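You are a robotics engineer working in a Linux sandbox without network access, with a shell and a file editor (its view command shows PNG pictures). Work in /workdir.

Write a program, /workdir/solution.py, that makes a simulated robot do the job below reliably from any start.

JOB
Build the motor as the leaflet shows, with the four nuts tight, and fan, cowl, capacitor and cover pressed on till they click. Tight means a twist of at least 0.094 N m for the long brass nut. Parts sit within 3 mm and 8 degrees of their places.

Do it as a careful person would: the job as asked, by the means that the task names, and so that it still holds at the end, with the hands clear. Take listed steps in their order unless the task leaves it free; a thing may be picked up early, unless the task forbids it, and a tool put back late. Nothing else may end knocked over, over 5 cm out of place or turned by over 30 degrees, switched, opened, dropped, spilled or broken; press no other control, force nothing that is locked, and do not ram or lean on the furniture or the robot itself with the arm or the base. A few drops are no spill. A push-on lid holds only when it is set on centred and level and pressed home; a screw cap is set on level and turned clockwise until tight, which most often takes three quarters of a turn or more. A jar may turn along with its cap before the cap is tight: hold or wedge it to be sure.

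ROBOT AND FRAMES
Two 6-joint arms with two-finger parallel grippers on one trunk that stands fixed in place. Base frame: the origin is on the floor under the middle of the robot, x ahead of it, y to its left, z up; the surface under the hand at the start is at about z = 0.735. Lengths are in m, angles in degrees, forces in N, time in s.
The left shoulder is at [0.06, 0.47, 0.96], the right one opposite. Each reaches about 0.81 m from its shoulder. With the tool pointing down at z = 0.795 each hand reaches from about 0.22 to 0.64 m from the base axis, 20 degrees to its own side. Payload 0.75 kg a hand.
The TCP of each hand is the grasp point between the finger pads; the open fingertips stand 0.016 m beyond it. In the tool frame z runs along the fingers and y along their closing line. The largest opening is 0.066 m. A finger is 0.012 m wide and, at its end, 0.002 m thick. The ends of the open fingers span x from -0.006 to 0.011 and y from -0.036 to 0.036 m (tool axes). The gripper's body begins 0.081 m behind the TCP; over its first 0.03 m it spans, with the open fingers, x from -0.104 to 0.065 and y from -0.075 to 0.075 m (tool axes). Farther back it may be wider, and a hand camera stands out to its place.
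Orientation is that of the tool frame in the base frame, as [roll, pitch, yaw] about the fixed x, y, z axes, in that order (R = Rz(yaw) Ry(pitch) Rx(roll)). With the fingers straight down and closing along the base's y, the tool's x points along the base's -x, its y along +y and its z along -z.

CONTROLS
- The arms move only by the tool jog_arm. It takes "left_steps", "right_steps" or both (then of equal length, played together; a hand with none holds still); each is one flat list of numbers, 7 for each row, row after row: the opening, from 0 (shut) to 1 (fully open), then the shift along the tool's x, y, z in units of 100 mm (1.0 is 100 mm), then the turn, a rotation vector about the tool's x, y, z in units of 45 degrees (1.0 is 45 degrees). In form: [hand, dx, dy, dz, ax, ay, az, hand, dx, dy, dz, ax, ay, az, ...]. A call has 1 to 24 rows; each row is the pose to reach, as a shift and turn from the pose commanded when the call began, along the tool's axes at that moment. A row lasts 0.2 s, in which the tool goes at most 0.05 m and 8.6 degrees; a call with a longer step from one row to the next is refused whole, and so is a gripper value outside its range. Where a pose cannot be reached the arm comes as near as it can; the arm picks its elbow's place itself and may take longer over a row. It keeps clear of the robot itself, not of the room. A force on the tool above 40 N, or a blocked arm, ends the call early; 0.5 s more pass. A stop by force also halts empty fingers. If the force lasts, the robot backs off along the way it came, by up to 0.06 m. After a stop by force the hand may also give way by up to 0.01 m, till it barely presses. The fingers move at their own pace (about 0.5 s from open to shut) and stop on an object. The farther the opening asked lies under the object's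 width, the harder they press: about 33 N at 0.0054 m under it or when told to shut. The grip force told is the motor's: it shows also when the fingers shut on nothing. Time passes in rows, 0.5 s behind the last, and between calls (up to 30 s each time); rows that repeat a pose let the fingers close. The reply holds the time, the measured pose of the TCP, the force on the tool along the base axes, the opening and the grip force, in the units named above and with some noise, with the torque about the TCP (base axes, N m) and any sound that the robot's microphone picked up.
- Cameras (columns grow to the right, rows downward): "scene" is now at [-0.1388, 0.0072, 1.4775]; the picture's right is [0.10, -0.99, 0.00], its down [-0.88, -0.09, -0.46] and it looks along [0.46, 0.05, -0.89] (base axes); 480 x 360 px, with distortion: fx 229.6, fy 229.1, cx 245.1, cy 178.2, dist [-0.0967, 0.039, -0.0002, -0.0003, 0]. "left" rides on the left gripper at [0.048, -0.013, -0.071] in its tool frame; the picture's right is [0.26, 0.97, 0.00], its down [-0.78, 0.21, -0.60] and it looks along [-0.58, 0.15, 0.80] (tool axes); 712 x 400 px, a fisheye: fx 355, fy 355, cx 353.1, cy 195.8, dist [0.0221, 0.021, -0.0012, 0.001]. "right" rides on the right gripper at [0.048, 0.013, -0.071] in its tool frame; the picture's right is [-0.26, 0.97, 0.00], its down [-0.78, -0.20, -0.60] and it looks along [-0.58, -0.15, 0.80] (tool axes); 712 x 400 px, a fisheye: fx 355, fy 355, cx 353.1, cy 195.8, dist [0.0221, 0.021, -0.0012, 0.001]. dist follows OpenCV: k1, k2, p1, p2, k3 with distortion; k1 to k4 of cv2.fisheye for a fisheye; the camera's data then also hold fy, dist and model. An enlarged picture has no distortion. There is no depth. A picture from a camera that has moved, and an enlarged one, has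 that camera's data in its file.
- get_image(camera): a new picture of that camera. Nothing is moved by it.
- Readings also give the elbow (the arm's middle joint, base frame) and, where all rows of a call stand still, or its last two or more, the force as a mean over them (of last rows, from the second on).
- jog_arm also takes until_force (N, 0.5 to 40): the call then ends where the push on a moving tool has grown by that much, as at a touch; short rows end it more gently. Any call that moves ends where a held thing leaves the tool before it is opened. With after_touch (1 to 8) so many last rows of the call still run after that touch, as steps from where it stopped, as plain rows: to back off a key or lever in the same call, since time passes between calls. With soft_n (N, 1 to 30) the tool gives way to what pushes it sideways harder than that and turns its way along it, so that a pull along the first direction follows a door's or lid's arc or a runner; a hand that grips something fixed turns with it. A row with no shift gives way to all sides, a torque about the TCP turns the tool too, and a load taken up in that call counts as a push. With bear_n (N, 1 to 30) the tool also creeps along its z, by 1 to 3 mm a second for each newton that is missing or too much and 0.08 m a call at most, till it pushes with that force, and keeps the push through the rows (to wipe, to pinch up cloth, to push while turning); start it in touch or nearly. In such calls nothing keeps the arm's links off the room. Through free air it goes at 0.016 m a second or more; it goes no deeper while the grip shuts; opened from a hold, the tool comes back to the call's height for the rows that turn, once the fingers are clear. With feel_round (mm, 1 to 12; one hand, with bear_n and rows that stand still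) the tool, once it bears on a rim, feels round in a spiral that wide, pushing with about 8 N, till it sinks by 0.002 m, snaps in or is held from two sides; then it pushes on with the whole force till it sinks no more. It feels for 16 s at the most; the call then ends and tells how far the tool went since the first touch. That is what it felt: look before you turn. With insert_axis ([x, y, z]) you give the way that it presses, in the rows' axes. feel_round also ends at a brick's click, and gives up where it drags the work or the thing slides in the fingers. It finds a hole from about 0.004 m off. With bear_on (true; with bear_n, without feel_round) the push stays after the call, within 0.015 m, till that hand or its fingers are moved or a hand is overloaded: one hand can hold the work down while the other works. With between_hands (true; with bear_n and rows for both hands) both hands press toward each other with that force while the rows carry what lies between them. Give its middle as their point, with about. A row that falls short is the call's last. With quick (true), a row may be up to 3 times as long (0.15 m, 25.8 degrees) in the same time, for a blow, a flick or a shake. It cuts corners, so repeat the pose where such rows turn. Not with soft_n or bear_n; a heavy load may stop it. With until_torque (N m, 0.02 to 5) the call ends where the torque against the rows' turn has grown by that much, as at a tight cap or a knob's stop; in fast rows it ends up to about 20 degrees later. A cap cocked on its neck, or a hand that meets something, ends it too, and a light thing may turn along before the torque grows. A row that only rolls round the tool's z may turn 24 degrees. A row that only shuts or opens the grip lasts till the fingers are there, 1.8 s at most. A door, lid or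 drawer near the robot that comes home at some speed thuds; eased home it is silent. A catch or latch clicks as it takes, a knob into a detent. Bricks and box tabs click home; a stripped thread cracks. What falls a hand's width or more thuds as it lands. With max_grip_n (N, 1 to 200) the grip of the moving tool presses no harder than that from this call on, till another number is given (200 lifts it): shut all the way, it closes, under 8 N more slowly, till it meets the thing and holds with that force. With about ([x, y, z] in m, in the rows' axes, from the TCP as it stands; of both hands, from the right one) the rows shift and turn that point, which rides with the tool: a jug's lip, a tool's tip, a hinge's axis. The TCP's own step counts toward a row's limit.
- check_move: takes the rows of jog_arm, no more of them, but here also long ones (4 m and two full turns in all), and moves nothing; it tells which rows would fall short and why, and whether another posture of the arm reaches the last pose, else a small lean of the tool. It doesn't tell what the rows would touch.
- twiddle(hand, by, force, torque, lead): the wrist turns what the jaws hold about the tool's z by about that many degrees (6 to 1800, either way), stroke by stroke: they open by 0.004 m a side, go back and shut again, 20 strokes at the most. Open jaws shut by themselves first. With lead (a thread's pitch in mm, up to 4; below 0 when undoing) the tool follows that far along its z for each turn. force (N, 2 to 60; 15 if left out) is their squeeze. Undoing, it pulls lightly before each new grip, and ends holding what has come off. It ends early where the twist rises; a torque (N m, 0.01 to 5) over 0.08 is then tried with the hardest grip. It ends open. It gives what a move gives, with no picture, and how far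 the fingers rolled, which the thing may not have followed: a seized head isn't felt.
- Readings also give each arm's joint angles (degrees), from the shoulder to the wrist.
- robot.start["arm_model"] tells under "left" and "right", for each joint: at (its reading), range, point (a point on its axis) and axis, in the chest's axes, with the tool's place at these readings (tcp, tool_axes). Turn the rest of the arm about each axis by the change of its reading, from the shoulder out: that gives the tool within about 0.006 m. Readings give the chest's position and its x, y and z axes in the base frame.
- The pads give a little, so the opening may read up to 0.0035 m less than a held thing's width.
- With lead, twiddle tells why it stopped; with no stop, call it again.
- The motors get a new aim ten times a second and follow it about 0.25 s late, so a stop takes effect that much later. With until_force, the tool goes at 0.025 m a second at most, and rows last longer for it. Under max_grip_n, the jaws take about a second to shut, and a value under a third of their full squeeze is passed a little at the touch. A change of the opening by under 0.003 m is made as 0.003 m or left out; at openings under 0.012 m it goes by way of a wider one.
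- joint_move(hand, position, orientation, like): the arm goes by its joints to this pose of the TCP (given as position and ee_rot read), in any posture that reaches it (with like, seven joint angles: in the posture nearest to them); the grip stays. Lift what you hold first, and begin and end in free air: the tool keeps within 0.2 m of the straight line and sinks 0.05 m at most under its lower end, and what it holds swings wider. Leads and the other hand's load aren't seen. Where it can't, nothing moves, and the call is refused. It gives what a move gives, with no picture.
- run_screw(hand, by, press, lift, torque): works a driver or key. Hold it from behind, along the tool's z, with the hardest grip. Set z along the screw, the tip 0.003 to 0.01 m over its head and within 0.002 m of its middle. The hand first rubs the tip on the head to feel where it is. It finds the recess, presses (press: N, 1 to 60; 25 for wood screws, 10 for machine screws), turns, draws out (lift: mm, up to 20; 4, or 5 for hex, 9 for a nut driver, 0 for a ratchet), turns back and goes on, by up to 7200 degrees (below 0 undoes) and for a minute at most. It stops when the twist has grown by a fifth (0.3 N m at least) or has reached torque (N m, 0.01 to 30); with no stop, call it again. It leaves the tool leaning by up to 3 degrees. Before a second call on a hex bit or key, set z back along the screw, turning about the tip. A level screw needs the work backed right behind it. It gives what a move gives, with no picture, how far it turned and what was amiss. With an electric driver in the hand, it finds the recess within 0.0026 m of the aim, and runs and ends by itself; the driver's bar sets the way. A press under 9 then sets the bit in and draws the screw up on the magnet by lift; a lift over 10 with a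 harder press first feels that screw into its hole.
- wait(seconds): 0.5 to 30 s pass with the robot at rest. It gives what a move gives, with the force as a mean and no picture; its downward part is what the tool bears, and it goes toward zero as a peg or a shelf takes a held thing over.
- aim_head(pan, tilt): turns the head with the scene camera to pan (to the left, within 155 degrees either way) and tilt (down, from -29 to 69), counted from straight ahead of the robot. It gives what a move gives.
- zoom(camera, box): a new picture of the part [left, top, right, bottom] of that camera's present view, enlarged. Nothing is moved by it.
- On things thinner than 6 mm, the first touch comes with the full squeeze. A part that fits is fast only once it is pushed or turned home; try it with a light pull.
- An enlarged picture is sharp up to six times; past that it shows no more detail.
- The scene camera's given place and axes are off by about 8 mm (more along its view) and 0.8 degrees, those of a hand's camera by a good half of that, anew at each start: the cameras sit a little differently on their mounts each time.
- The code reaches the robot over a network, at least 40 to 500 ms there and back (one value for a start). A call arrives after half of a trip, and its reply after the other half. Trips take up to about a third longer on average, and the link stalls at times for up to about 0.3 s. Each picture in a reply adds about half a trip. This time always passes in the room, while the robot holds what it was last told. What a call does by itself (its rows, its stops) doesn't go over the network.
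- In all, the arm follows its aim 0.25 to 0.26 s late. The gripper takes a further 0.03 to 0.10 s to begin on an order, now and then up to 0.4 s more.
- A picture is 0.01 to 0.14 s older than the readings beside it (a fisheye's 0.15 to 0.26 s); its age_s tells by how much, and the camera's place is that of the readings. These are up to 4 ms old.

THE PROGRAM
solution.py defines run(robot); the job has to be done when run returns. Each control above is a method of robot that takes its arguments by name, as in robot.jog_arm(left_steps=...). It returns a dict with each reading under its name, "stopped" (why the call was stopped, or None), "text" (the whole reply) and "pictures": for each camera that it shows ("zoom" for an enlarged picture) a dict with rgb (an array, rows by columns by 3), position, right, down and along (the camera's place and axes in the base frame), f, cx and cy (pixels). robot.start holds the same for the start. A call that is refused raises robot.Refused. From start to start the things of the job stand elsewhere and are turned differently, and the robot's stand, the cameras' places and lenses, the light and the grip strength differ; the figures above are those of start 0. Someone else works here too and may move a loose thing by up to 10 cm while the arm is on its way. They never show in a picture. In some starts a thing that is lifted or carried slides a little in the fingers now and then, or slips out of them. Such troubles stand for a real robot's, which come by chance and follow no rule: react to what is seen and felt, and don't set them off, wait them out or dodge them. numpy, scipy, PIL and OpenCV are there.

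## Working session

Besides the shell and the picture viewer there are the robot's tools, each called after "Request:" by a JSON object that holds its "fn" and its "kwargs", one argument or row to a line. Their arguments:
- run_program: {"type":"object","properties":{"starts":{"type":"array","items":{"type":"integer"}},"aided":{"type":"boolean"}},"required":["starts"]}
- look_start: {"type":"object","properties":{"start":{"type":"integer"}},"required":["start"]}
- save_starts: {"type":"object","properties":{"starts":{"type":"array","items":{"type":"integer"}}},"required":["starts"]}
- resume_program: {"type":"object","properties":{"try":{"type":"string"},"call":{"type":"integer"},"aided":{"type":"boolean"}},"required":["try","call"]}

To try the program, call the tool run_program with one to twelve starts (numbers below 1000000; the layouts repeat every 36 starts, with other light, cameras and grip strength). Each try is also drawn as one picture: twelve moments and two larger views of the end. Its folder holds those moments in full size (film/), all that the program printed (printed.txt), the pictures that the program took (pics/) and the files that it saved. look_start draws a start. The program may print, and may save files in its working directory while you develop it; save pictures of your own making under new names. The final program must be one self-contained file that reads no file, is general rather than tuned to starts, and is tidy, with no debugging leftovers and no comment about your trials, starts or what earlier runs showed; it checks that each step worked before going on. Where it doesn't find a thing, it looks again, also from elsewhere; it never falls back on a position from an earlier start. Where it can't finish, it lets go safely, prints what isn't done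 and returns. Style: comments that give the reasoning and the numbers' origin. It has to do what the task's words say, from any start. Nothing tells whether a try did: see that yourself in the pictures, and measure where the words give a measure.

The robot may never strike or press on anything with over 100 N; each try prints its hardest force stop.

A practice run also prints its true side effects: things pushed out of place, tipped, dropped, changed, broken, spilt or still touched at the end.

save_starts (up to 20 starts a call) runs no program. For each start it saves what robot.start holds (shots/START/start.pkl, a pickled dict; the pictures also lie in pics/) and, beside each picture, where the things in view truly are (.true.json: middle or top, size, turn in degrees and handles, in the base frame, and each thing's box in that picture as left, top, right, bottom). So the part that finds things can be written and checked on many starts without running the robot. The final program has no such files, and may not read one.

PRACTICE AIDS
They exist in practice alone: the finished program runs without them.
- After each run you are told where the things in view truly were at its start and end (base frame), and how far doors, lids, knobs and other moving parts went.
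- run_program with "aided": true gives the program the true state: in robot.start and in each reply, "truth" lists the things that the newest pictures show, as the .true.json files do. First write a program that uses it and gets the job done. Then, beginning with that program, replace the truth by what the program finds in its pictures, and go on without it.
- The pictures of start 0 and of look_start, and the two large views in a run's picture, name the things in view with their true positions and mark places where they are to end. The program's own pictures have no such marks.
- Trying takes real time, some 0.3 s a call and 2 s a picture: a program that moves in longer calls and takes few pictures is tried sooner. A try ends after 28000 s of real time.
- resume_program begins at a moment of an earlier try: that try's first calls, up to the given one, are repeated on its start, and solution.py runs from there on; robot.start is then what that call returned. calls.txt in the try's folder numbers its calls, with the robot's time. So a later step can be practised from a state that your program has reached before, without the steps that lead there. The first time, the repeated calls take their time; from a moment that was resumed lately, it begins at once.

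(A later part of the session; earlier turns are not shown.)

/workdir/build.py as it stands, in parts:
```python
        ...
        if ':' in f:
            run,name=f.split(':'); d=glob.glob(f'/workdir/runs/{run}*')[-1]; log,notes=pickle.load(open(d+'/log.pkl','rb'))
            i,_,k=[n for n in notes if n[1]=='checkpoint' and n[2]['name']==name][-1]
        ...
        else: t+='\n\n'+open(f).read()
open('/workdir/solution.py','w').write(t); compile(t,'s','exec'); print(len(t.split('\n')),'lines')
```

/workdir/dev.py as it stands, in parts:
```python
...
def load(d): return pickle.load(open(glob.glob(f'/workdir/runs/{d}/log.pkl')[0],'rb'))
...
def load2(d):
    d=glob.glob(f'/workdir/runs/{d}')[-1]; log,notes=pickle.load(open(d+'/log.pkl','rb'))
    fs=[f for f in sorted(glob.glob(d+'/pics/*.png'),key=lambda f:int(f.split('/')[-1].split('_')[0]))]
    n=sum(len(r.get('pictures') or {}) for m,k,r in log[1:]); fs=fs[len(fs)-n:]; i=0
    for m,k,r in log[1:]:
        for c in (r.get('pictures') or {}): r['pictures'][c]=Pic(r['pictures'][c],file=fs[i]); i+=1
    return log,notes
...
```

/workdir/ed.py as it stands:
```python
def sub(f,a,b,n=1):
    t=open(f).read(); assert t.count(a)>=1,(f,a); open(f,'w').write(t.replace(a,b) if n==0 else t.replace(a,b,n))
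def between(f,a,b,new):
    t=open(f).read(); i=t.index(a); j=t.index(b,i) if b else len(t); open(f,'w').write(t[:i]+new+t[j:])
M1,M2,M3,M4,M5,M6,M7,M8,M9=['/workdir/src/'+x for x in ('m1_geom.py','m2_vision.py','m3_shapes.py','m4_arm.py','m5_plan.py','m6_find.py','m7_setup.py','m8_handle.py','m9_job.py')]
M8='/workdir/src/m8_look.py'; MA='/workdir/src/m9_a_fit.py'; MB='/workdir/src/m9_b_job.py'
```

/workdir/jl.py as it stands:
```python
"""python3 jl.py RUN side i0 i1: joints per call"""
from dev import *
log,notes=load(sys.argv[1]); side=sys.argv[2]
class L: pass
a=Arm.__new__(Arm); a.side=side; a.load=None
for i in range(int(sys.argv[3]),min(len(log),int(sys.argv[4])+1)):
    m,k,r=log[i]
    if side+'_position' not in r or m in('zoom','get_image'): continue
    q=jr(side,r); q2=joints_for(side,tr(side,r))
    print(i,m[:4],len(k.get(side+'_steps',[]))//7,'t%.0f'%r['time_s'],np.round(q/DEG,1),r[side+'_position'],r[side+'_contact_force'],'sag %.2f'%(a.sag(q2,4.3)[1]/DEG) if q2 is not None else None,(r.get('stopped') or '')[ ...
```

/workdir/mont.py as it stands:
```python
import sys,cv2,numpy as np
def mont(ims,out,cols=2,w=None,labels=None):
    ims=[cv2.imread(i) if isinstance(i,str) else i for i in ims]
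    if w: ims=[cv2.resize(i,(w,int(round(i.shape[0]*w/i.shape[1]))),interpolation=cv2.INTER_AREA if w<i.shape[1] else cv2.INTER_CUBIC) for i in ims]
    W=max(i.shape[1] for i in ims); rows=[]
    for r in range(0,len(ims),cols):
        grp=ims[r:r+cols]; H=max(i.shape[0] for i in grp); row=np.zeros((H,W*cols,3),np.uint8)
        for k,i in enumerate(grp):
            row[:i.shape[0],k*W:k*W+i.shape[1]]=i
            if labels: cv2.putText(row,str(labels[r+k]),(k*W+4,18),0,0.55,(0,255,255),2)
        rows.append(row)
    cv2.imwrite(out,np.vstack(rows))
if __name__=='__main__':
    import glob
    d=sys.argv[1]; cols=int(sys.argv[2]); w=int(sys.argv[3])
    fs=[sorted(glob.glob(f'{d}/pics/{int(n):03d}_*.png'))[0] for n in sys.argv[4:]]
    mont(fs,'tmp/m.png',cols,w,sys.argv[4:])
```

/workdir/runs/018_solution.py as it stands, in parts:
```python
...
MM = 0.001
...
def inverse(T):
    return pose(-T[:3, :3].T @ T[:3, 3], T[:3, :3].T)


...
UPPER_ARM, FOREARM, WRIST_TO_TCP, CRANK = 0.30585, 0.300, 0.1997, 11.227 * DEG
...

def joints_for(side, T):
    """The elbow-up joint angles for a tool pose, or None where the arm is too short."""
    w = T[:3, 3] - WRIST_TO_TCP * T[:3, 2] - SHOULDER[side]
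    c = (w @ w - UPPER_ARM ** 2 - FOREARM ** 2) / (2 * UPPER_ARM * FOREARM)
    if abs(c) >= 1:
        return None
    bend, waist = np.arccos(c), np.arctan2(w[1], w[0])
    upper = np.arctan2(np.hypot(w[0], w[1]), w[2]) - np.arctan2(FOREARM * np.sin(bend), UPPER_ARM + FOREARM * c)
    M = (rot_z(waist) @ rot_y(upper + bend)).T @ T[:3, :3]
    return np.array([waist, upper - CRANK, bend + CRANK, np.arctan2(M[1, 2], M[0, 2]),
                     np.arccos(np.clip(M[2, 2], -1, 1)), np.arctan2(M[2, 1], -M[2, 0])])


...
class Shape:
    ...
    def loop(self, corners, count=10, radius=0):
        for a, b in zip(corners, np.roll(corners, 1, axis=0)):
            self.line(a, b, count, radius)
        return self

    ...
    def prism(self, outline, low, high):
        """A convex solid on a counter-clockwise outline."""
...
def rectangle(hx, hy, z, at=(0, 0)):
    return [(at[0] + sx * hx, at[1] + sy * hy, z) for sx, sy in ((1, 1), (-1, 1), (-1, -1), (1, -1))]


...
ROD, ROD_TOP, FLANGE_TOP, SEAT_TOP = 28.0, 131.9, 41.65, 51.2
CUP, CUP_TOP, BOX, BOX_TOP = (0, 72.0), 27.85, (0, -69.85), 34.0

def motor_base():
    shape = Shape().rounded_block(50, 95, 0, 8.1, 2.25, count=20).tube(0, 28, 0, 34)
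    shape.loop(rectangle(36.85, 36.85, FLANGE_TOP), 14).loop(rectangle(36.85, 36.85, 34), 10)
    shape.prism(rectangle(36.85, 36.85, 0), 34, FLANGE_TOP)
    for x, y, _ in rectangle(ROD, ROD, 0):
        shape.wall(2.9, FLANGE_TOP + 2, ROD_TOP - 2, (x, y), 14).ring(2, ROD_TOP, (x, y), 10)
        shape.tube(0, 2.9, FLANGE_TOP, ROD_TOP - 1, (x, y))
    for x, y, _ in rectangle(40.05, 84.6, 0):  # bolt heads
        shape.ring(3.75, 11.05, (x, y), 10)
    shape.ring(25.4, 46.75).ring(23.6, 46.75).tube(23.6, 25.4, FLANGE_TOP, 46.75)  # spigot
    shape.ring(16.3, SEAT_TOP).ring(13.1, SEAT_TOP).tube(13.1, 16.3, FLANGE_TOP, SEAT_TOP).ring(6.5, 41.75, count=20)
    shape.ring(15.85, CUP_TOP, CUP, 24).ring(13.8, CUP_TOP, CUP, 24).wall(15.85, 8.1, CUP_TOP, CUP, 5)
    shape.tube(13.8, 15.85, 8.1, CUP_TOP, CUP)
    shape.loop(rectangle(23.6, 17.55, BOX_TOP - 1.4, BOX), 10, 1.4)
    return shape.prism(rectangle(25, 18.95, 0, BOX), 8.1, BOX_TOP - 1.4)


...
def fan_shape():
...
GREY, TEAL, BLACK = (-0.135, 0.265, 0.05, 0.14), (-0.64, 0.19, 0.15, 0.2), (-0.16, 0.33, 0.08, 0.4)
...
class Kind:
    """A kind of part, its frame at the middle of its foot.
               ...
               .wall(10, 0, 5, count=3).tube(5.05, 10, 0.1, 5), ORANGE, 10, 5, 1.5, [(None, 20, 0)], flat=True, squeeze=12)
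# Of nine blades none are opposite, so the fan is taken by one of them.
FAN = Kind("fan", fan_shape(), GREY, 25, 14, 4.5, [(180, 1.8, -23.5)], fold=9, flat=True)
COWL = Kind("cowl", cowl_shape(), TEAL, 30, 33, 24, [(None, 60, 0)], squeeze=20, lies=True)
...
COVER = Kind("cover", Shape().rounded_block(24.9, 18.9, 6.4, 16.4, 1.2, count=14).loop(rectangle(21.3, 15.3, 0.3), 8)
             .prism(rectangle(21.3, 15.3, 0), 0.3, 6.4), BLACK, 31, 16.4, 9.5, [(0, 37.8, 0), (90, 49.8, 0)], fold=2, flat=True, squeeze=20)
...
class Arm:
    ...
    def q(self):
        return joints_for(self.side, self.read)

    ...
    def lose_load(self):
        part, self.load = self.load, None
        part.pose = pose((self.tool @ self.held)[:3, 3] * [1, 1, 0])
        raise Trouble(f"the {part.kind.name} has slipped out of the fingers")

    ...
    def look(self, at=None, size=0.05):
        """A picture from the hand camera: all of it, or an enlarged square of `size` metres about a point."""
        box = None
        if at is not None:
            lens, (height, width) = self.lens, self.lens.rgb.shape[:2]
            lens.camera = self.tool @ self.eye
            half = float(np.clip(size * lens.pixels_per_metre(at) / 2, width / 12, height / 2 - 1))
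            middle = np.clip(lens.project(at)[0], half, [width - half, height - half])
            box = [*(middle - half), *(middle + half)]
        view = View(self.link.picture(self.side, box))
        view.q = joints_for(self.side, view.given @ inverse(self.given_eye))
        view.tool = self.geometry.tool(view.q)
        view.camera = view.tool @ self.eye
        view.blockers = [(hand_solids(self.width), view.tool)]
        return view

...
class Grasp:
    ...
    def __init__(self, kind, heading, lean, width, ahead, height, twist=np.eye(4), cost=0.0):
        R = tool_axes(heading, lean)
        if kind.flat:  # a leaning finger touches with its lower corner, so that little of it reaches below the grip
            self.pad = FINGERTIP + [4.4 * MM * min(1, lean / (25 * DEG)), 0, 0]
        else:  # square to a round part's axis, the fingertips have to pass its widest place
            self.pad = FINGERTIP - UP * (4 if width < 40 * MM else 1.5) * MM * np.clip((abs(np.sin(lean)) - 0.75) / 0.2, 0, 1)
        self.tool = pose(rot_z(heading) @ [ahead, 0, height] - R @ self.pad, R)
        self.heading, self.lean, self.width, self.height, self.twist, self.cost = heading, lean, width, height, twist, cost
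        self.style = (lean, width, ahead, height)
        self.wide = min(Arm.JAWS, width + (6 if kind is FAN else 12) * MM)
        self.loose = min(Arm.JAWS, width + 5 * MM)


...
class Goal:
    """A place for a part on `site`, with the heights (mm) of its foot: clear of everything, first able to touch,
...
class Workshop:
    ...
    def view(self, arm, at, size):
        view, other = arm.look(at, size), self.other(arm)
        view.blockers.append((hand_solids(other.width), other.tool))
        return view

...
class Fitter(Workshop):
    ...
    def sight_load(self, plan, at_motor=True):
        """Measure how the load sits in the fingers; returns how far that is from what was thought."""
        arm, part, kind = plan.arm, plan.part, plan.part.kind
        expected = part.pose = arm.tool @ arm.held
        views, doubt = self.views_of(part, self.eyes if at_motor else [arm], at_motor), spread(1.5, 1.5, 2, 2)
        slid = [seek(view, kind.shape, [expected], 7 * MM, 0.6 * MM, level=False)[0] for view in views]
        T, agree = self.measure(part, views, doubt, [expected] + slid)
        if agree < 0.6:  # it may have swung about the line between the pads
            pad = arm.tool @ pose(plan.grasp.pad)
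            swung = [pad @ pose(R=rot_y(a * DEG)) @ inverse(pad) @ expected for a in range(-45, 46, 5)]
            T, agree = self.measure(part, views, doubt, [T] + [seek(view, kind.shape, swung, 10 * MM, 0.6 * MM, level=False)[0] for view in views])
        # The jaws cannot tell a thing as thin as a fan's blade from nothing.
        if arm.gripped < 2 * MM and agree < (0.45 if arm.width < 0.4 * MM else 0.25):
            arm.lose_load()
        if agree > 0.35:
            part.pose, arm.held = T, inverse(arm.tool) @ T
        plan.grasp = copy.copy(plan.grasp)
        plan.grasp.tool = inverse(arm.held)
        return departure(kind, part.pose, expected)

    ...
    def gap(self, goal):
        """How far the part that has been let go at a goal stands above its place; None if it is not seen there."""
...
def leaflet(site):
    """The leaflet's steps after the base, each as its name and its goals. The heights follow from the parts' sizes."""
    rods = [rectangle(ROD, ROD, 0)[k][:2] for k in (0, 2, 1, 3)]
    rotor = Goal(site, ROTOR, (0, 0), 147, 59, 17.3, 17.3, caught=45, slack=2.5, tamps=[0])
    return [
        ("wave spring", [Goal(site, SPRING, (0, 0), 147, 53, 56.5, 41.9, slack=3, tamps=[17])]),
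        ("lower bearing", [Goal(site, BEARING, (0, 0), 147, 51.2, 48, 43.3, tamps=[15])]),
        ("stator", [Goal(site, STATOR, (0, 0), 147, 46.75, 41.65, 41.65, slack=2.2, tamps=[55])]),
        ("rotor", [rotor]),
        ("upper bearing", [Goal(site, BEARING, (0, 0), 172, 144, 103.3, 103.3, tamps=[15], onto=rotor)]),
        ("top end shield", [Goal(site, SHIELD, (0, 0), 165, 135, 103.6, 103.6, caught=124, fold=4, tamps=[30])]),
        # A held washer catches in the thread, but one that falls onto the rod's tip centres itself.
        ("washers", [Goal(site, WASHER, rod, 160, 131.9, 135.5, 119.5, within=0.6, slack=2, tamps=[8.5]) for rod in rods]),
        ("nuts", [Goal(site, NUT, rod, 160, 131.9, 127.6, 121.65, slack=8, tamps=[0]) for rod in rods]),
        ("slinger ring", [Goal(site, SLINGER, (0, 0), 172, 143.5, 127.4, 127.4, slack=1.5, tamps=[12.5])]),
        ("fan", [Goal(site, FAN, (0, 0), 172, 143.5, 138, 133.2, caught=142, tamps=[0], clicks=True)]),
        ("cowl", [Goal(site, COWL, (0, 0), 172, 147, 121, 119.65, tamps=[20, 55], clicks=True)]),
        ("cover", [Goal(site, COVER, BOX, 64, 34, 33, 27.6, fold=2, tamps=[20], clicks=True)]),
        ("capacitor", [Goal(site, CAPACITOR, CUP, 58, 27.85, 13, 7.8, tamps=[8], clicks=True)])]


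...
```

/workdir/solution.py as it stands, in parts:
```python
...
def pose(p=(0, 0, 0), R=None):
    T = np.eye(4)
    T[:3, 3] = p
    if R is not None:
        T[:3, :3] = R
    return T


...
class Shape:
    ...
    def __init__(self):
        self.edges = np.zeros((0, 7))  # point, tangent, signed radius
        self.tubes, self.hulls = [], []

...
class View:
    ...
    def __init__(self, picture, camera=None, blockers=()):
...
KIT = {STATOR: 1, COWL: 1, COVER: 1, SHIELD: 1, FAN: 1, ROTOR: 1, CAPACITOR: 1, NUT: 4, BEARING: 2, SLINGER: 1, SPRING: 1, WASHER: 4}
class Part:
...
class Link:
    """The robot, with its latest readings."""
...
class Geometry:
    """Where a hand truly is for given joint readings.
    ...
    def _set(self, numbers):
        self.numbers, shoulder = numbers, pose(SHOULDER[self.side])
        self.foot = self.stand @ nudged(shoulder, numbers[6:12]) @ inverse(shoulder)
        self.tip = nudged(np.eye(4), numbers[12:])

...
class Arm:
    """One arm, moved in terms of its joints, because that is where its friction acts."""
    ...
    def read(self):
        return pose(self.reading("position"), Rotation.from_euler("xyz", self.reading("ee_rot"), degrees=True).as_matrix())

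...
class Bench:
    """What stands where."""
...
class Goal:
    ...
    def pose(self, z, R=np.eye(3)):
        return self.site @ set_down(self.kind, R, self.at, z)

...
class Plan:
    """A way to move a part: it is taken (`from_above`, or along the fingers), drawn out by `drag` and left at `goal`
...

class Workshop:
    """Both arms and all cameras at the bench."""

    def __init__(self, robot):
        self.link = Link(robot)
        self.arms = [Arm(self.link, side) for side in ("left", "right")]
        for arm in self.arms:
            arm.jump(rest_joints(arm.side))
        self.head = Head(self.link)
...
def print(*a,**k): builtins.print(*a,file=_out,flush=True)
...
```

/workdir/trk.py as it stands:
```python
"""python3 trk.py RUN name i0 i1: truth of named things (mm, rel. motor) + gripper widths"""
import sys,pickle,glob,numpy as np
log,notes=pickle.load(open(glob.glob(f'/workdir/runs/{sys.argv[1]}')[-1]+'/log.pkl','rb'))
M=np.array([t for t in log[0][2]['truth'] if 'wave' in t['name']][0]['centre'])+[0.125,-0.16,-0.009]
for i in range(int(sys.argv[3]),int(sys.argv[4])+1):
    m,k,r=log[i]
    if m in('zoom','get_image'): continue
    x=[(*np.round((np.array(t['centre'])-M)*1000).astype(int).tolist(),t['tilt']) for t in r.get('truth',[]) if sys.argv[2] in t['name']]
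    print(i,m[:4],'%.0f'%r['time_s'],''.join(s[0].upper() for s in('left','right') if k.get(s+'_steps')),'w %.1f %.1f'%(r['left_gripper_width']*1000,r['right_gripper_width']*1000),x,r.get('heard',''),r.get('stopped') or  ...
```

```bash
cd /workdir; cat > replay.py <<'E'
"""python3 replay.py RUN [upto] : replays a run's own solution.py on its logged replies; freezes the state at each Trouble into tmp/RUN_states.pkl"""
import sys,os,pickle,glob,builtins
import dev
run=sys.argv[1]; upto=int(sys.argv[2]) if len(sys.argv)>2 else 10**9
log,notes=dev.load2(run); d=glob.glob(f'/workdir/runs/{run}')[-1]
os.makedirs(f'tmp/rp_{run}',exist_ok=True); os.chdir(f'tmp/rp_{run}')
import types; mod=types.ModuleType('sol'); sys.modules['sol']=mod; G=mod.__dict__
exec(compile(open(d+'/solution.py').read(),'sol','exec'),G)
class End(BaseException): pass
class R:
    class Refused(Exception): pass
    i=0; start=log[0][2]
    def __getattr__(s,n):
        def f(**k):
            R.i+=1
            if R.i>=min(len(log),upto): snap('end'); raise End()
            if log[R.i][0]!=n: builtins.print('diverged at',R.i,n,log[R.i][0]); snap('diverged'); raise End()
            rep=dict(log[R.i][2])
            if rep.get('pictures'): rep['pictures']={c:{**p,'rgb':p['rgb']} for c,p in rep['pictures'].items()}
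            return rep
        return f
states=[]; M=[]
def snap(why):
    if not M: return
    m=M[0]; f=sys._getframe(2); loc={}
    while f:
        if f.f_code.co_name=='route': loc={'goal':f.f_locals['goal'],'side':f.f_locals['arm'].side}
        f=f.f_back
    arms=[dict(side=a.side,stand=a.geometry.stand,numbers=a.geometry.numbers,eye=a.eye,given_eye=a.given_eye,aim=a.aim,opening=a.opening,held=a.held,load=m.bench.parts.index(a.load) if a.load else None,
               grasp=dict(a.plan.grasp.__dict__) if a.load else None) for a in m.arms]
    states.append(dict(why=why,i=R.i,arms=arms,base=m.bench.base.copy(),stand=m.bench.fixed[2][1],parts=[(p.kind.name,p.pose.copy(),p.fitted) for p in m.bench.parts],to_bench=m.head.to_bench,**loc))
    pickle.dump(states,open(f'/workdir/tmp/{run}_states.pkl','wb')); builtins.print(run,len(states)-1,R.i,why,flush=True)
T=G['Trouble']
def init(s,msg): Exception.__init__(s,msg); snap(msg)
T.__init__=init
wi=G['Workshop'].__init__
def winit(s,robot): wi(s,robot); M.append(s)
G['Workshop'].__init__=winit
G['Log'].save=lambda s: None
try: G['run'](R())
except End: pass
E
cat >> dev.py <<'E'
def restored(run,k):
    """A Mechanic in the state that replay.py froze."""
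    S=pickle.load(open(f'/workdir/tmp/{run}_states.pkl','rb'))[k]; log,notes=load2(run); KK={k.name:k for k in KIT}
    class Rb:
        start=log[0][2]
        def note(s,*a,**k): pass
    m=object.__new__(Mechanic); m.link=Link(Rb()); m.arms=[Arm(m.link,s) for s in ('left','right')]
    m.link.readings=[r for _,_,r in log[:S['i']+1] if 'left_position' in r][-1]
    m.bench=Bench(S['stand']); m.bench.base[:]=S['base']
    for n,T,f in S['parts']: p=Part(KK[n],T); p.fitted=f; m.bench.parts.append(p)
    for a,s in zip(m.arms,S['arms']):
        a.geometry=Geometry(a.side,s['stand']); a.geometry._set(s['numbers']); a.eye,a.given_eye,a.aim,a.opening,a.held=s['eye'],s['given_eye'],s['aim'],s['opening'],s['held']
        if s['load'] is not None:
            a.load=m.bench.parts[s['load']]; g=object.__new__(Grasp); g.__dict__.update(s['grasp']); a.plan=Plan(0,a.load,None,a,g)
    m.eyes=[]; m.sought=[]; m.doubted=set(); m.looked_from={}
    return m,S,log,notes
E
export OMP_NUM_THREADS=1
(python3 replay.py 018_start4; python3 replay.py 018_start13 420;  python3 replay.py 018_start1; python3 replay.py 018_start7) > tmp/rpA.txt 2>&1 &
(python3 replay.py 018_start10 700; python3 replay.py 018_start12; python3 replay.py 018_start3 300; python3 replay.py 018_start6 400) > tmp/rpB.txt 2>&1 &
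sleep 100; cat tmp/rpA.txt tmp/rpB.txt | cut -c1-150 | tail -30
```

```text
  t=235 out of the left arm's reach
018_start4 8 175 out of the left arm's reach
  t=235 out of the left arm's reach
FAILED cover Trouble("out of the left arm's reach")
018_start4 9 176 out of the left arm's reach
stand_down Trouble("out of the left arm's reach")
018_start4 10 177 out of the left arm's reach
  t=235 out of the left arm's reach
018_start4 11 178 out of the left arm's reach
  t=235 out of the left arm's reach
018_start4 12 187 out of the left arm's reach
  t=235 out of the left arm's reach
018_start4 13 188 out of the left arm's reach
  t=235 out of the left arm's reach
FAILED capacitor Trouble("out of the left arm's reach")
018_start4 14 189 out of the left arm's reach
stand_down Trouble("out of the left arm's reach")
018_start4 15 190 out of the left arm's reach
spri 140, bear 203
Traceback (most recent call last):
  File "sol", line 2519, in run
  File "sol", line 2571, in main
  File "sol", line 2333, in stand_down
  File "sol", line 2135, in set_aside
  File "sol", line 806, in posture
sol.Trouble: out of the left arm's reach

calls 191 real 52 cpu 52
018_start13 0 251 the bearing has slipped out of the fingers
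018_start10 0 219 the rotor has shifted in the fingers
```

```bash
cd /workdir; cat wstat.py; python3 wstat.py 018_start0 2>&1 | tail -8; python3 - <<'E'
import pickle,glob,numpy as np,collections,re
# agreement of gap() measures by kind
S=collections.defaultdict(list)
for d in sorted(glob.glob('runs/018_start*')):
    log,notes=pickle.load(open(d+'/log.pkl','rb'))
    for i,tag,k in notes:
        if tag=='measure':
            held=min(log[j][2].get(s+'_finger_force',0) for s in ('left','right') for j in [max(j for j in range(i+1) if 'left_position' in log[j][2])]),
            r=log[max(j for j in range(i+1) if 'left_position' in log[j][2])][2]
            if max(r['left_finger_force'],r['right_finger_force'])<3 and np.hypot(*k['T'][:2,3])<0.08: S[k['kind']].append(round(float(k['agree']),2))
for k,v in S.items(): print(k,sorted(v))
E
```

```text
import sys,pickle,glob,numpy as np
for d in sorted(glob.glob(f'/workdir/runs/{sys.argv[1]}*')):
    log,notes=pickle.load(open(d+'/log.pkl','rb'))
    M=np.array([t for t in log[0][2]['truth'] if 'wave' in t['name']][0]['centre'])+[0.125,-0.16,-0.009]
    out=[]
    for i in range(2,len(log)-3):
        a,b=log[i-1][2],log[i][2]
        if 'truth' not in a or log[i][0]!='jog_arm': continue
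        prev=[l[2] for l in log[max(0,i-40):i] if 'left_gripper_width' in l[2]][-1]
        for s in('left','right'):
            if prev[s+'_gripper_width']<.0155 and b[s+'_gripper_width']>.018:
                W=lambda r:[(np.round((np.array(t['centre'])-M)*1000).astype(int).tolist(),t['tilt']) for t in r['truth'] if 'washer' in t['name']]
                wa,wb,wc=W(prev),W(b),W(log[i+2][2])
                for k,(p,t) in enumerate(wa):
                    if 123<p[2]<142 and len(wb)==len(wa)==len(wc): out.append(f"{[abs(p[0])-28,abs(p[1])-28,p[2]]}/{t}>{wb[k][0][2]}/{wb[k][1]}>{wc[k][0][2]}")
    print(d[-8:],' '.join(out))
8_start0 [0, 0, 136]/1>121/0>121 [0, 0, 137]/0>121/0>121 [0, 0, 137]/0>121/0>121 [0, 0, 137]/0>121/0>121
wave spring [0.86, 0.91, 0.93, 0.94, 0.94, 0.94, 0.97, 1.0, 1.0, 1.0, 1.0, 1.0]
bearing [0.43, 0.44, 0.57, 0.66, 0.71, 0.73, 0.73, 0.74, 0.74, 0.74, 0.75, 0.75, 0.78, 0.78, 0.79, 0.8, 0.8, 0.81, 0.82, 0.84, 0.85, 0.85, 0.86, 0.87, 0.9]
stator [0.68, 0.75, 0.76, 0.77, 0.78, 0.78, 0.78, 0.79, 0.82, 0.83, 0.86]
rotor [0.61, 0.7, 0.76, 0.79, 0.81, 0.81, 0.83, 0.83, 0.85, 0.85, 0.86]
top end shield [0.65, 0.68, 0.74, 0.74, 0.75, 0.76, 0.76, 0.79, 0.79, 0.8, 0.8]
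washer [0.49, 0.5, 0.7, 0.71, 0.72, 0.75, 0.75, 0.77, 0.79, 0.79, 0.8, 0.81, 0.81, 0.81, 0.82, 0.82, 0.82, 0.83, 0.83, 0.83, 0.83, 0.84, 0.84, 0.85, 0.85, 0.85, 0.86, 0.87, 0.87, 0.87, 0.88, 0.88, 0.88, 0.88, 0.88, 0.89, 0.91, 0.91, 0.92, 0.92, 0.93, 0.95, 0.96, 0.98]
nut [0.7, 0.73, 0.74, 0.76, 0.77, 0.79, 0.8, 0.8, 0.8, 0.82, 0.83, 0.83, 0.83, 0.84, 0.84, 0.84, 0.85, 0.85, 0.85, 0.85, 0.85, 0.85, 0.86, 0.86, 0.86, 0.87, 0.87, 0.87, 0.88, 0.88, 0.89, 0.89, 0.89, 0.9, 0.9, 0.9, 0.9, 0.9, 0.92, 0.92, 0.93, 0.93, 0.94]
slinger ring [0.92, 0.93, 0.94, 0.94, 0.95, 0.96, 0.97, 0.97, 0.97, 0.99, 0.99]
fan [0.12, 0.12, 0.14, 0.14, 0.15, 0.16, 0.17, 0.18, 0.32]
cowl [0.5, 0.75, 0.8, 0.85, 0.87, 0.9, 0.91, 0.91, 0.91, 0.92, 0.95]
cover [0.51, 0.51, 0.54, 0.56, 0.57, 0.57, 0.58, 0.58, 0.58, 0.59, 0.59, 0.59, 0.59, 0.6, 0.61, 0.61, 0.62, 0.63, 0.64, 0.65, 0.74, 0.74, 0.78, 0.79, 0.85, 0.86, 0.87, 0.87, 0.88, 0.91, 0.95, 0.95, 0.96, 0.97, 0.98]
capacitor [0.86, 0.86, 0.87, 0.87]
```

```bash
cd /workdir; cat > tmp/e1.py <<'E'
from ed import *
# A fan
sub(M3,'''# Of nine blades none are opposite, so the fan is taken by one of them.
FAN = Kind("fan", fan_shape(), GREY, 25, 14, 4.5, [(180, 1.8, -23.5)], fold=9, flat=True)''','''FAN = Kind("fan", fan_shape(), GREY, 25, 14, 5, [(None, 50, 0)], fold=9, flat=True, squeeze=20)''')
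sub(M5,"self.wide = min(Arm.JAWS, width + (6 if kind is FAN else 12) * MM)","self.wide = min(Arm.JAWS, width + 12 * MM)")
sub(MA,'''        # The jaws cannot tell a thing as thin as a fan's blade from nothing.
        if arm.gripped < 2 * MM and agree < (0.45 if arm.width < 0.4 * MM else 0.25):
            arm.lose_load()
''','')
# B cover
sub(M3,"(0, 72.0), 27.85, (0, -69.85), 34.0","(0, 72.0), 27.85, (0, -72.0), 33.5")
sub(M3,'''    shape.loop(rectangle(23.6, 17.55, BOX_TOP - 1.4, BOX), 10, 1.4)
    return shape.prism(rectangle(25, 18.95, 0, BOX), 8.1, BOX_TOP - 1.4)''','''    shape.loop(rectangle(24.95, 18.7, BOX_TOP, BOX)).loop(rectangle(22.4, 16.2, BOX_TOP, BOX), 6)
    return shape.prism(rectangle(24.95, 18.7, 0, BOX), 8.1, BOX_TOP)''')
sub(MB,"Goal(site, COVER, BOX, 64, 34, 33, 27.6, fold=2,","Goal(site, COVER, BOX, 64, 34, 30, 27.6, caught=31.5, fold=2,")
# G
sub(M1,'''def joints_for(side, T):
    """The elbow-up joint angles for a tool pose, or None where the arm is too short."""''','''def joints_for(side, T, beyond=0.0):
    """The elbow-up joint angles for a tool pose, or None where the arm is too short (by more than `beyond`)."""''')
sub(M1,'''    c = (w @ w - UPPER_ARM ** 2 - FOREARM ** 2) / (2 * UPPER_ARM * FOREARM)
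    if abs(c) >= 1:
        return None
''','''    if np.linalg.norm(w) > UPPER_ARM + FOREARM + beyond:
        return None
    c = np.clip((w @ w - UPPER_ARM ** 2 - FOREARM ** 2) / (2 * UPPER_ARM * FOREARM), -1, 1)
''')
sub(M4,"return joints_for(self.side, self.read)","return joints_for(self.side, self.read, np.inf)")
sub(M4,"view.q = joints_for(self.side, view.given @ inverse(self.given_eye))","view.q = joints_for(self.side, view.given @ inverse(self.given_eye), np.inf)")
E
python3 tmp/e1.py 2>&1 || PYTHONPATH=. python3 tmp/e1.py; cat boxfit.py | head -30; grep -v "^ *$" tmp/rpA.txt tmp/rpB.txt | grep 018_start | cut -c1-150 | grep -v start4
```

```text
from showv import *
items=[]
for s in (3,5,6,8,10,12):
    log,notes=load2(f'018_start{s}'); out=views_in(log,notes)
    sel=[i for i,(n,c,T,ag) in out.items() if n[2]['kind']=='cover' and 55*MM<T[2,3]<75*MM and np.linalg.norm(T[:2,3]-[0,-.07])<.008][:2]
    for i in sel:
        n,c,T,ag=out[i]; v=noted_view(log,n); v.camera=c; v.blockers+= [(COVER.shape,T),(STATOR.shape,pose([0,0,.04165])),(SHIELD.shape,pose([0,0,.1036])),(COWL.shape,pose([0,0,.1196]))]
        items.append(dict(view=v,T=np.eye(4),key=(s,i)))
print(len(items))
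def make(D,arg):
    shape = Shape().rounded_block(50, 95, 0, 8.1, 2.25, count=20).tube(0, 28, 0, 34)
    shape.loop(rectangle(36.85, 36.85, FLANGE_TOP), 14).loop(rectangle(36.85, 36.85, 34), 10).prism(rectangle(36.85, 36.85, 0), 34, FLANGE_TOP)
    for x, y, _ in rectangle(ROD, ROD, 0): shape.wall(2.9, FLANGE_TOP + 2, ROD_TOP - 2, (x, y), 14).tube(0, 2.9, FLANGE_TOP, ROD_TOP - 1, (x, y))
    for x, y, _ in rectangle(40.05, 84.6, 0): shape.ring(3.75, 11.05, (x, y), 10)
    shape.loop(rectangle(D['ax'],D['ay'],D['top'],(0,D['y'])),14).loop(rectangle(D['ix'],D['iy'],D['top'],(0,D['y'])),14)
    return shape.prism(rectangle(24,18,0,(0,-72)),8.1,32)
for y0 in (-70,-72):
    D,T=bundle(items,make,dict(ax=24.5,ay=18.5,ix=22,iy=16,top=34,y=y0),np.array([1.5,1,.7,.5,.4])*MM,spread(.6,.6,.12,.12))
mont([paint(it['view'],[(make(D,None),T[it['key']])],gamma=.7) for it in items[:6]],'tmp/m.png',3,530,['']*6)
tmp/rpA.txt:018_start13 0 251 the bearing has slipped out of the fingers
tmp/rpA.txt:018_start13 1 307 no bearing is to be seen
tmp/rpB.txt:018_start10 0 219 the rotor has shifted in the fingers
tmp/rpB.txt:018_start10 1 595 no clear way for the left hand
```

```bash
cd /workdir; grep -n -A60 "===== cover" runs/018_start1/out.txt | cut -c1-200 | head -50; python3 jl.py 018_start1 right 1015 1028
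```

```text
456:===== cover t=1552 call 984
457-  plan t=1552 cover right lean 30 head 60 cost 8.0 -> spot [-130.  -60.] lying False tilt 15
458-   locate [np.float64(0.92)] [-0.37  1.89 -3.72] [6.87 4.78 3.96] at [-179.95 -199.83   -3.42] tilt 24.4
459-  plan t=1573 cover left lean 25 head -45 cost 6.8 -> spot [-130.  -60.] lying False tilt 0
460-   locate [np.float64(0.84)] [ 1.5   0.39 -0.09] [ 0.83 -0.5  -0.03] at [-178.45 -199.44   -3.5 ] tilt 24.9
461-  plan t=1615 cover right lean 15 head 90 cost 10.2
462-   grip [-1.04 -1.17  1.89] [ 0.03 -0.33  0.04] width 49.3 force 18.8
463-   measure 0.84 [-1.32 -1.48  0.39] [-0.99  2.01  0.95] at [-180.91 -200.59   22.49] tilt 22.7
464-  carry cover right lean 15 head 89 cost 10.2
465-FAILED cover TypeError("unsupported operand type(s) for +: 'NoneType' and 'float'")
466-Traceback (most recent call last):
467-  File "solution.py", line 2564, in main
468-    for goal in goals: m.persist(lambda attempt: m.put_in(goal,attempt))
469-                       ~~~~~~~~~^^^^^^^^^^^^^^^^^^^^^^^^^^^^^^^^^^^^^^^^
470-  File "solution.py", line 2549, in persist
471-    return work(attempt)
472-  File "solution.py", line 2564, in <lambda>
473-    for goal in goals: m.persist(lambda attempt: m.put_in(goal,attempt))
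474-                                                 ~~~~~~~~^^^^^^^^^^^^^^
475-  File "solution.py", line 2325, in put_in
476-    self.insert(self.fetch(goal, afresh=attempt % 3 == 2))
477-    ~~~~~~~~~~~^^^^^^^^^^^^^^^^^^^^^^^^^^^^^^^^^^^^^^^^^^^
478-  File "solution.py", line 2191, in insert
479-    self.bring(plan, goal.entry)
480-    ~~~~~~~~~~^^^^^^^^^^^^^^^^^^
481-  File "solution.py", line 2152, in bring
482-    self.track_motor(arm)
483-    ~~~~~~~~~~~~~~~~^^^^^
484-  File "solution.py", line 1929, in track_motor
485-    view = self.view(arm, apply(self.bench.base, 60 * MM * UP), 0.22)
486-  File "solution.py", line 1847, in view
487-    view, other = arm.look(at, size), self.other(arm)
488-                  ~~~~~~~~^^^^^^^^^^
489-  File "solution.py", line 883, in look
490-    view.tool = self.geometry.tool(view.q)
491-                ~~~~~~~~~~~~~~~~~~^^^^^^^^
492-  File "solution.py", line 660, in tool
493-    return self.foot @ forward(self.side, q + self.numbers[:6]) @ self.tip
494-                                          ~~^~~~~~~~~~~~~~~~~~
495-TypeError: unsupported operand type(s) for +: 'NoneType' and 'float'
496-
497-stand_down TypeError("unsupported operand type(s) for +: 'NoneType' and 'float'")
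498-Traceback (most recent call last):
499-  File "solution.py", line 2564, in main
500-    for goal in goals: m.persist(lambda attempt: m.put_in(goal,attempt))
501-                       ~~~~~~~~~^^^^^^^^^^^^^^^^^^^^^^^^^^^^^^^^^^^^^^^^
502-  File "solution.py", line 2549, in persist
503-    return work(attempt)
504-  File "solution.py", line 2564, in <lambda>
505-    for goal in goals: m.persist(lambda attempt: m.put_in(goal,attempt))
1015 jog_ 9 t1659 [56.5 36.1 73.  -0.5 59.4  8.8] [0.3644, -0.0137, 0.8741] [4.3, 4.3, -1.7] sag 2.18 
1016 jog_ 6 t1660 [56.4 43.5 76.9 -0.9 48.   9.3] [0.3657, -0.014, 0.7894] [0.7, 0.4, 1.3] sag 2.22 
1018 jog_ 2 t1662 [57.1 43.5 75.9 -1.5 49.  10.2] [0.3631, -0.0094, 0.7938] [-1.0, 0.1, -2.7] sag 2.23 
1019 jog_ 5 t1663 [56.8 44.  76.8 -1.2 47.2  9.7] [0.3641, -0.0113, 0.785] [-0.3, 1.5, 2.1] sag 2.23 
1020 jog_ 7 t1665 [56.4 45.1 77.8 -1.2 45.2  9.3] [0.3658, -0.0153, 0.7712] [0.1, 1.2, 1.2] sag 2.22 
1021 jog_ 3 t1667 [56.4 45.3 77.8 -1.2 45.   9.3] [0.3656, -0.0156, 0.7693] [0.8, 1.2, 1.0] sag 2.22 
1022 jog_ 3 t1668 [56.4 45.4 77.8 -1.2 44.9  9.3] [0.3657, -0.0155, 0.7689] [-1.8, -3.4, 7.0] sag 2.22 
1023 jog_ 4 t1669 [56.4 45.4 77.8 -1.2 44.5  9.2] [0.3663, -0.0143, 0.7692] [-0.7, 0.5, -0.5] sag 2.23 
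1024 jog_ 1 t1670 [56.4 45.4 77.8 -0.9 44.7  8.9] [0.3655, -0.0143, 0.7689] [-1.3, -0.3, 1.6] sag 2.23 
1025 wait 0 t1671 [56.4 45.4 77.8 -0.9 44.6  8.9] [0.3656, -0.0141, 0.7689] [0.0, 0.7, 0.0] sag 2.23 
1026 jog_ 6 t1673 [56.5 43.5 77.  -0.8 47.4  8.8] [0.3658, -0.0126, 0.7894] [1.0, 3.0, -1.6] sag 2.22 
1027 jog_ 20 t1678 [  0.7 -14.6 105.4  -0.3  89.1   0.4] [0.3425, -0.4673, 1.0616] [3.1, 0.5, 1.7] sag 0.96 
1028 jog_ 1 t1679 [  0.7 -14.6 105.6  -0.3  89.    0.3] [0.342, -0.4675, 1.0606] [3.1, 1.1, 0.9] sag 0.96 
```

```bash
cd /workdir; for s in 3 4 6; do echo "== $s"; grep -A22 "===== stator" runs/018_start$s/out.txt | grep -v "align\|sink" | cut -c1-190; done; grep -v "^ *$" tmp/rpA.txt tmp/rpB.txt | grep 018_start | cut -c1-150 | grep -v start4; python3 trk.py 018_start3 stator 120 150 | cut -c1-160
```

```text
== 3
===== stator t=254 call 145
  plan t=254 stator left lean 35 head 0 cost 4.6 drag [-29.89  52.02   0.  ]
   locate [np.float64(0.86)] [-1.38  0.46 -0.65] [ 0.21 -0.16  0.  ] at [150.99 -82.56  -1.18] tilt 0.2
  plan t=275 stator left lean 35 head 0 cost 4.5 drag [-29.83  52.06   0.  ]
   grip [-1.21  0.34 -0.72] [-0.11 -0.75 -0.11] width 59.4 force 30.4
   measure 0.79 [ 1.08 -1.36  1.41] [-0.42 -0.16 -0.  ] at [118.59 -27.92   7.18] tilt 1.9
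  carry stator left lean 35 head 0 cost 1.4
   ! jog_arm {'stops so far': 1, 'stopped in row 6 (left hand)': 'the arm was blocked; the commanded pose is now the measured one'}
  t=305 the left arm was stopped: stopped in row 6 (left hand): the arm was blocked; the commanded pose is now the measured one
   measure 0.82 [-0.49 -0.17 -1.78] [-0.04 -0.02 -0.  ] at [109.75 -23.68  47.75] tilt 8.2
  carry stator left lean 35 head 0 cost 1.3
   ! jog_arm {'stops so far': 1}
   ! jog_arm {'stops so far': 1}
   ! jog_arm {'stops so far': 1}
   track 0.00 [0. 0. 0.] [0. 0. 0.] base [0. 0.]
   ! jog_arm {'stops so far': 1}
   ! jog_arm {'stops so far': 1}
   measure 0.77 [-0.64  0.09  1.3 ] [-0.07  0.24  0.  ] at [-2.22 -0.27 71.46] tilt 0.6
   ! jog_arm {'stops so far': 1}
   ! jog_arm {'stops so far': 1}
   ! jog_arm {'stops so far': 1}
== 4
===== stator t=203 call 136
  plan t=203 stator left lean 50 head 0 cost 10.7 drag [-50.54  32.33   0.  ]
   locate [np.float64(0.71), np.float64(0.63), np.float64(0.42), np.float64(0.53)] [-1.45 -0.51 -0.09] [0.03 0.   0.  ] at [117.75  73.62  -0.68] tilt 0.1
  plan t=217 stator left lean 50 head 0 cost 10.7 drag [-50.49  32.42   0.  ]
   grip [ 0.03 -0.14 -0.68] [ 0.08 -0.11  0.17] width 59.6 force 33.3
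   measure 0.27 [ 0.55 -4.27  1.68] [-1.05 -1.73  0.  ] at [ 66.54 103.05  26.16] tilt 1.2
   measure 0.73 [ 7.66 -8.95  0.5 ] [-7.86 -6.59 -0.  ] at [73.65 98.37 24.98] tilt 9.5
  carry stator left lean 50 head -53 cost 0.0 -> spot [ -30. -280.] lying False tilt 9
  t=230 out of the left arm's reach
   measure 0.72 [ 0.16 -0.15  0.61] [-0.03 -0.04 -0.  ] at [73.8  98.23 25.59] tilt 9.5
  carry stator left lean 50 head -53 cost 0.0 -> spot [ -30. -280.] lying False tilt 9
  t=230 out of the left arm's reach
survey: missing [] [('stato', [-243, 481, 249], 38), ('cowl', [155, -292, 0], 0), ('cover', [-106, -356, 0], 2), ('top e', [-10, 181, 0], 0), ('fan', [-157, -89, 0], 1), ('rotor', [97, 345, 
   measure 0.23 [ 4.47 -3.33  0.01] [ 0.34 -0.22  0.  ] at [-238.34  478.05  249.2 ] tilt 38.3
   measure 0.81 [ 17.13   0.92 -11.69] [ -0.1  -19.61  -1.6 ] at [-225.68  482.29  237.49] tilt 19.2
  carry stator left lean 50 head -1 cost 0.0 -> spot [ -30. -280.] lying False tilt 19
  t=235 out of the left arm's reach
   measure 0.83 [-0.12 -0.01  0.02] [-0.01  0.01 -0.  ] at [-225.8   482.29  237.51] tilt 19.2
  carry stator left lean 50 head -1 cost 0.0 -> spot [ -30. -280.] lying False tilt 19
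  t=235 out of the left arm's reach
FAILED stator Trouble("out of the left arm's reach")
Traceback (most recent call last):
  File "solution.py", line 2564, in main
== 6
===== stator t=220 call 132
  plan t=220 stator left lean 70 head -90 cost 19.0 drag [-54.78  83.66   0.  ] ahead -5.2
   locate [np.float64(0.65), np.float64(0.65), np.float64(0.02), np.float64(0.35)] [-4.18  1.19  0.11] [-0.55 -0.23  0.  ] at [158.09  12.88  -1.57] tilt 17.9
  plan t=249 stator left lean 70 head -90 cost 15.0 drag [-54.63  83.76   0.  ]
   grip [-0.68  0.44  0.72] [-0.08 -0.35 -0.19] width 59.1 force 32.9
   measure 0.46 [2.39 3.   4.13] [ 0.71 -1.88  0.  ] at [104.93 100.86  27.6 ] tilt 16.2
   measure 0.51 [ 11.57 -12.35  -2.01] [ -8.36 -12.41   2.85] at [114.11  85.51  21.47] tilt 10.6
  carry stator left lean 70 head -82 cost 2.7
   track 0.00 [0. 0. 0.] [0. 0. 0.] base [0. 0.]
   measure 0.61 [ 3.71 -4.32 -0.94] [ 1.28  1.04 -0.  ] at [ 5.67 -1.12 75.58] tilt 1.7
  t=286 the stator has shifted in the fingers
   measure 0.60 [ 0.19 -0.92  1.09] [-1.19 -0.52  0.  ] at [  5.83  -1.51 141.26] tilt 0.6
   measure 0.60 [ 0.19 -0.92  1.09] [-1.19 -0.52  0.  ] at [  5.83  -1.51 141.26] tilt 0.6
  carry stator left lean 70 head -90 cost 2.9
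   track 0.00 [0. 0. 0.] [0. 0. 0.] base [0. 0.]
   measure 0.48 [-0.64  0.15 -1.9 ] [0.93 0.16 0.  ] at [ 1.49  1.33 76.55] tilt 1.1
   measure 0.62 [-0.36  1.05 -2.18] [ 1.3   0.45 -0.  ] at [ 1.78  2.23 76.27] tilt 1.4
tmp/rpA.txt:018_start13 0 251 the bearing has slipped out of the fingers
tmp/rpA.txt:018_start13 1 307 no bearing is to be seen
tmp/rpA.txt:018_start13 2 335 the bearing is not where it was
tmp/rpA.txt:018_start13 3 355 the bearing is not where it was
tmp/rpB.txt:018_start10 0 219 the rotor has shifted in the fingers
tmp/rpB.txt:018_start10 1 595 no clear way for the left hand
tmp/rpB.txt:018_start10 2 606 no clear way for the left hand
tmp/rpB.txt:018_start10 3 617 no clear way for the left hand
120 jog_ 219 L w 24.2 66.0 [(151, -83, 36, 0)]  
121 jog_ 221 L w 24.2 66.0 [(151, -83, 36, 0)]  
123 jog_ 224 L w 24.2 66.0 [(151, -83, 36, 0)]  
124 jog_ 226 L w 24.2 66.0 [(151, -83, 36, 0)]  
125 jog_ 228 L w 24.2 66.0 [(151, -83, 36, 0)]  
127 jog_ 231 L w 24.2 66.0 [(151, -83, 36, 0)]  
128 jog_ 236 R w 24.2 66.0 [(151, -83, 36, 0)]  
131 jog_ 238 L w 24.2 66.0 [(151, -83, 36, 0)]  
132 jog_ 240 L w 24.2 66.0 [(151, -83, 36, 0)]  
133 jog_ 242 L w 24.2 66.0 [(151, -83, 36, 0)]  
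134 jog_ 243 L w 24.2 66.0 [(151, -83, 36, 0)]  
135 jog_ 245 L w 24.2 66.0 [(151, -83, 36, 0)]  
136 jog_ 247 L w 24.2 66.0 [(151, -83, 36, 0)]  
139 jog_ 249 L w 24.2 66.0 [(151, -83, 36, 0)]  
140 jog_ 250 L w 31.2 66.0 [(151, -83, 36, 0)]  
141 wait 252  w 31.2 66.0 [(151, -83, 36, 0)]  
142 jog_ 254 L w 31.2 66.0 [(151, -83, 36, 0)]  
145 jog_ 263 R w 31.2 66.0 [(151, -83, 36, 0)]  
146 jog_ 265 L w 31.2 66.0 [(151, -83, 36, 0)]  
147 jog_ 267 L w 66.0 66.0 [(151, -83, 36, 0)]  
148 jog_ 268 L w 66.0 66.0 [(151, -83, 36, 0)]  
149 jog_ 273 L w 66.0 66.0 [(151, -83, 36, 0)]  
150 jog_ 275 L w 66.0 66.0 [(151, -83, 36, 0)]  
```

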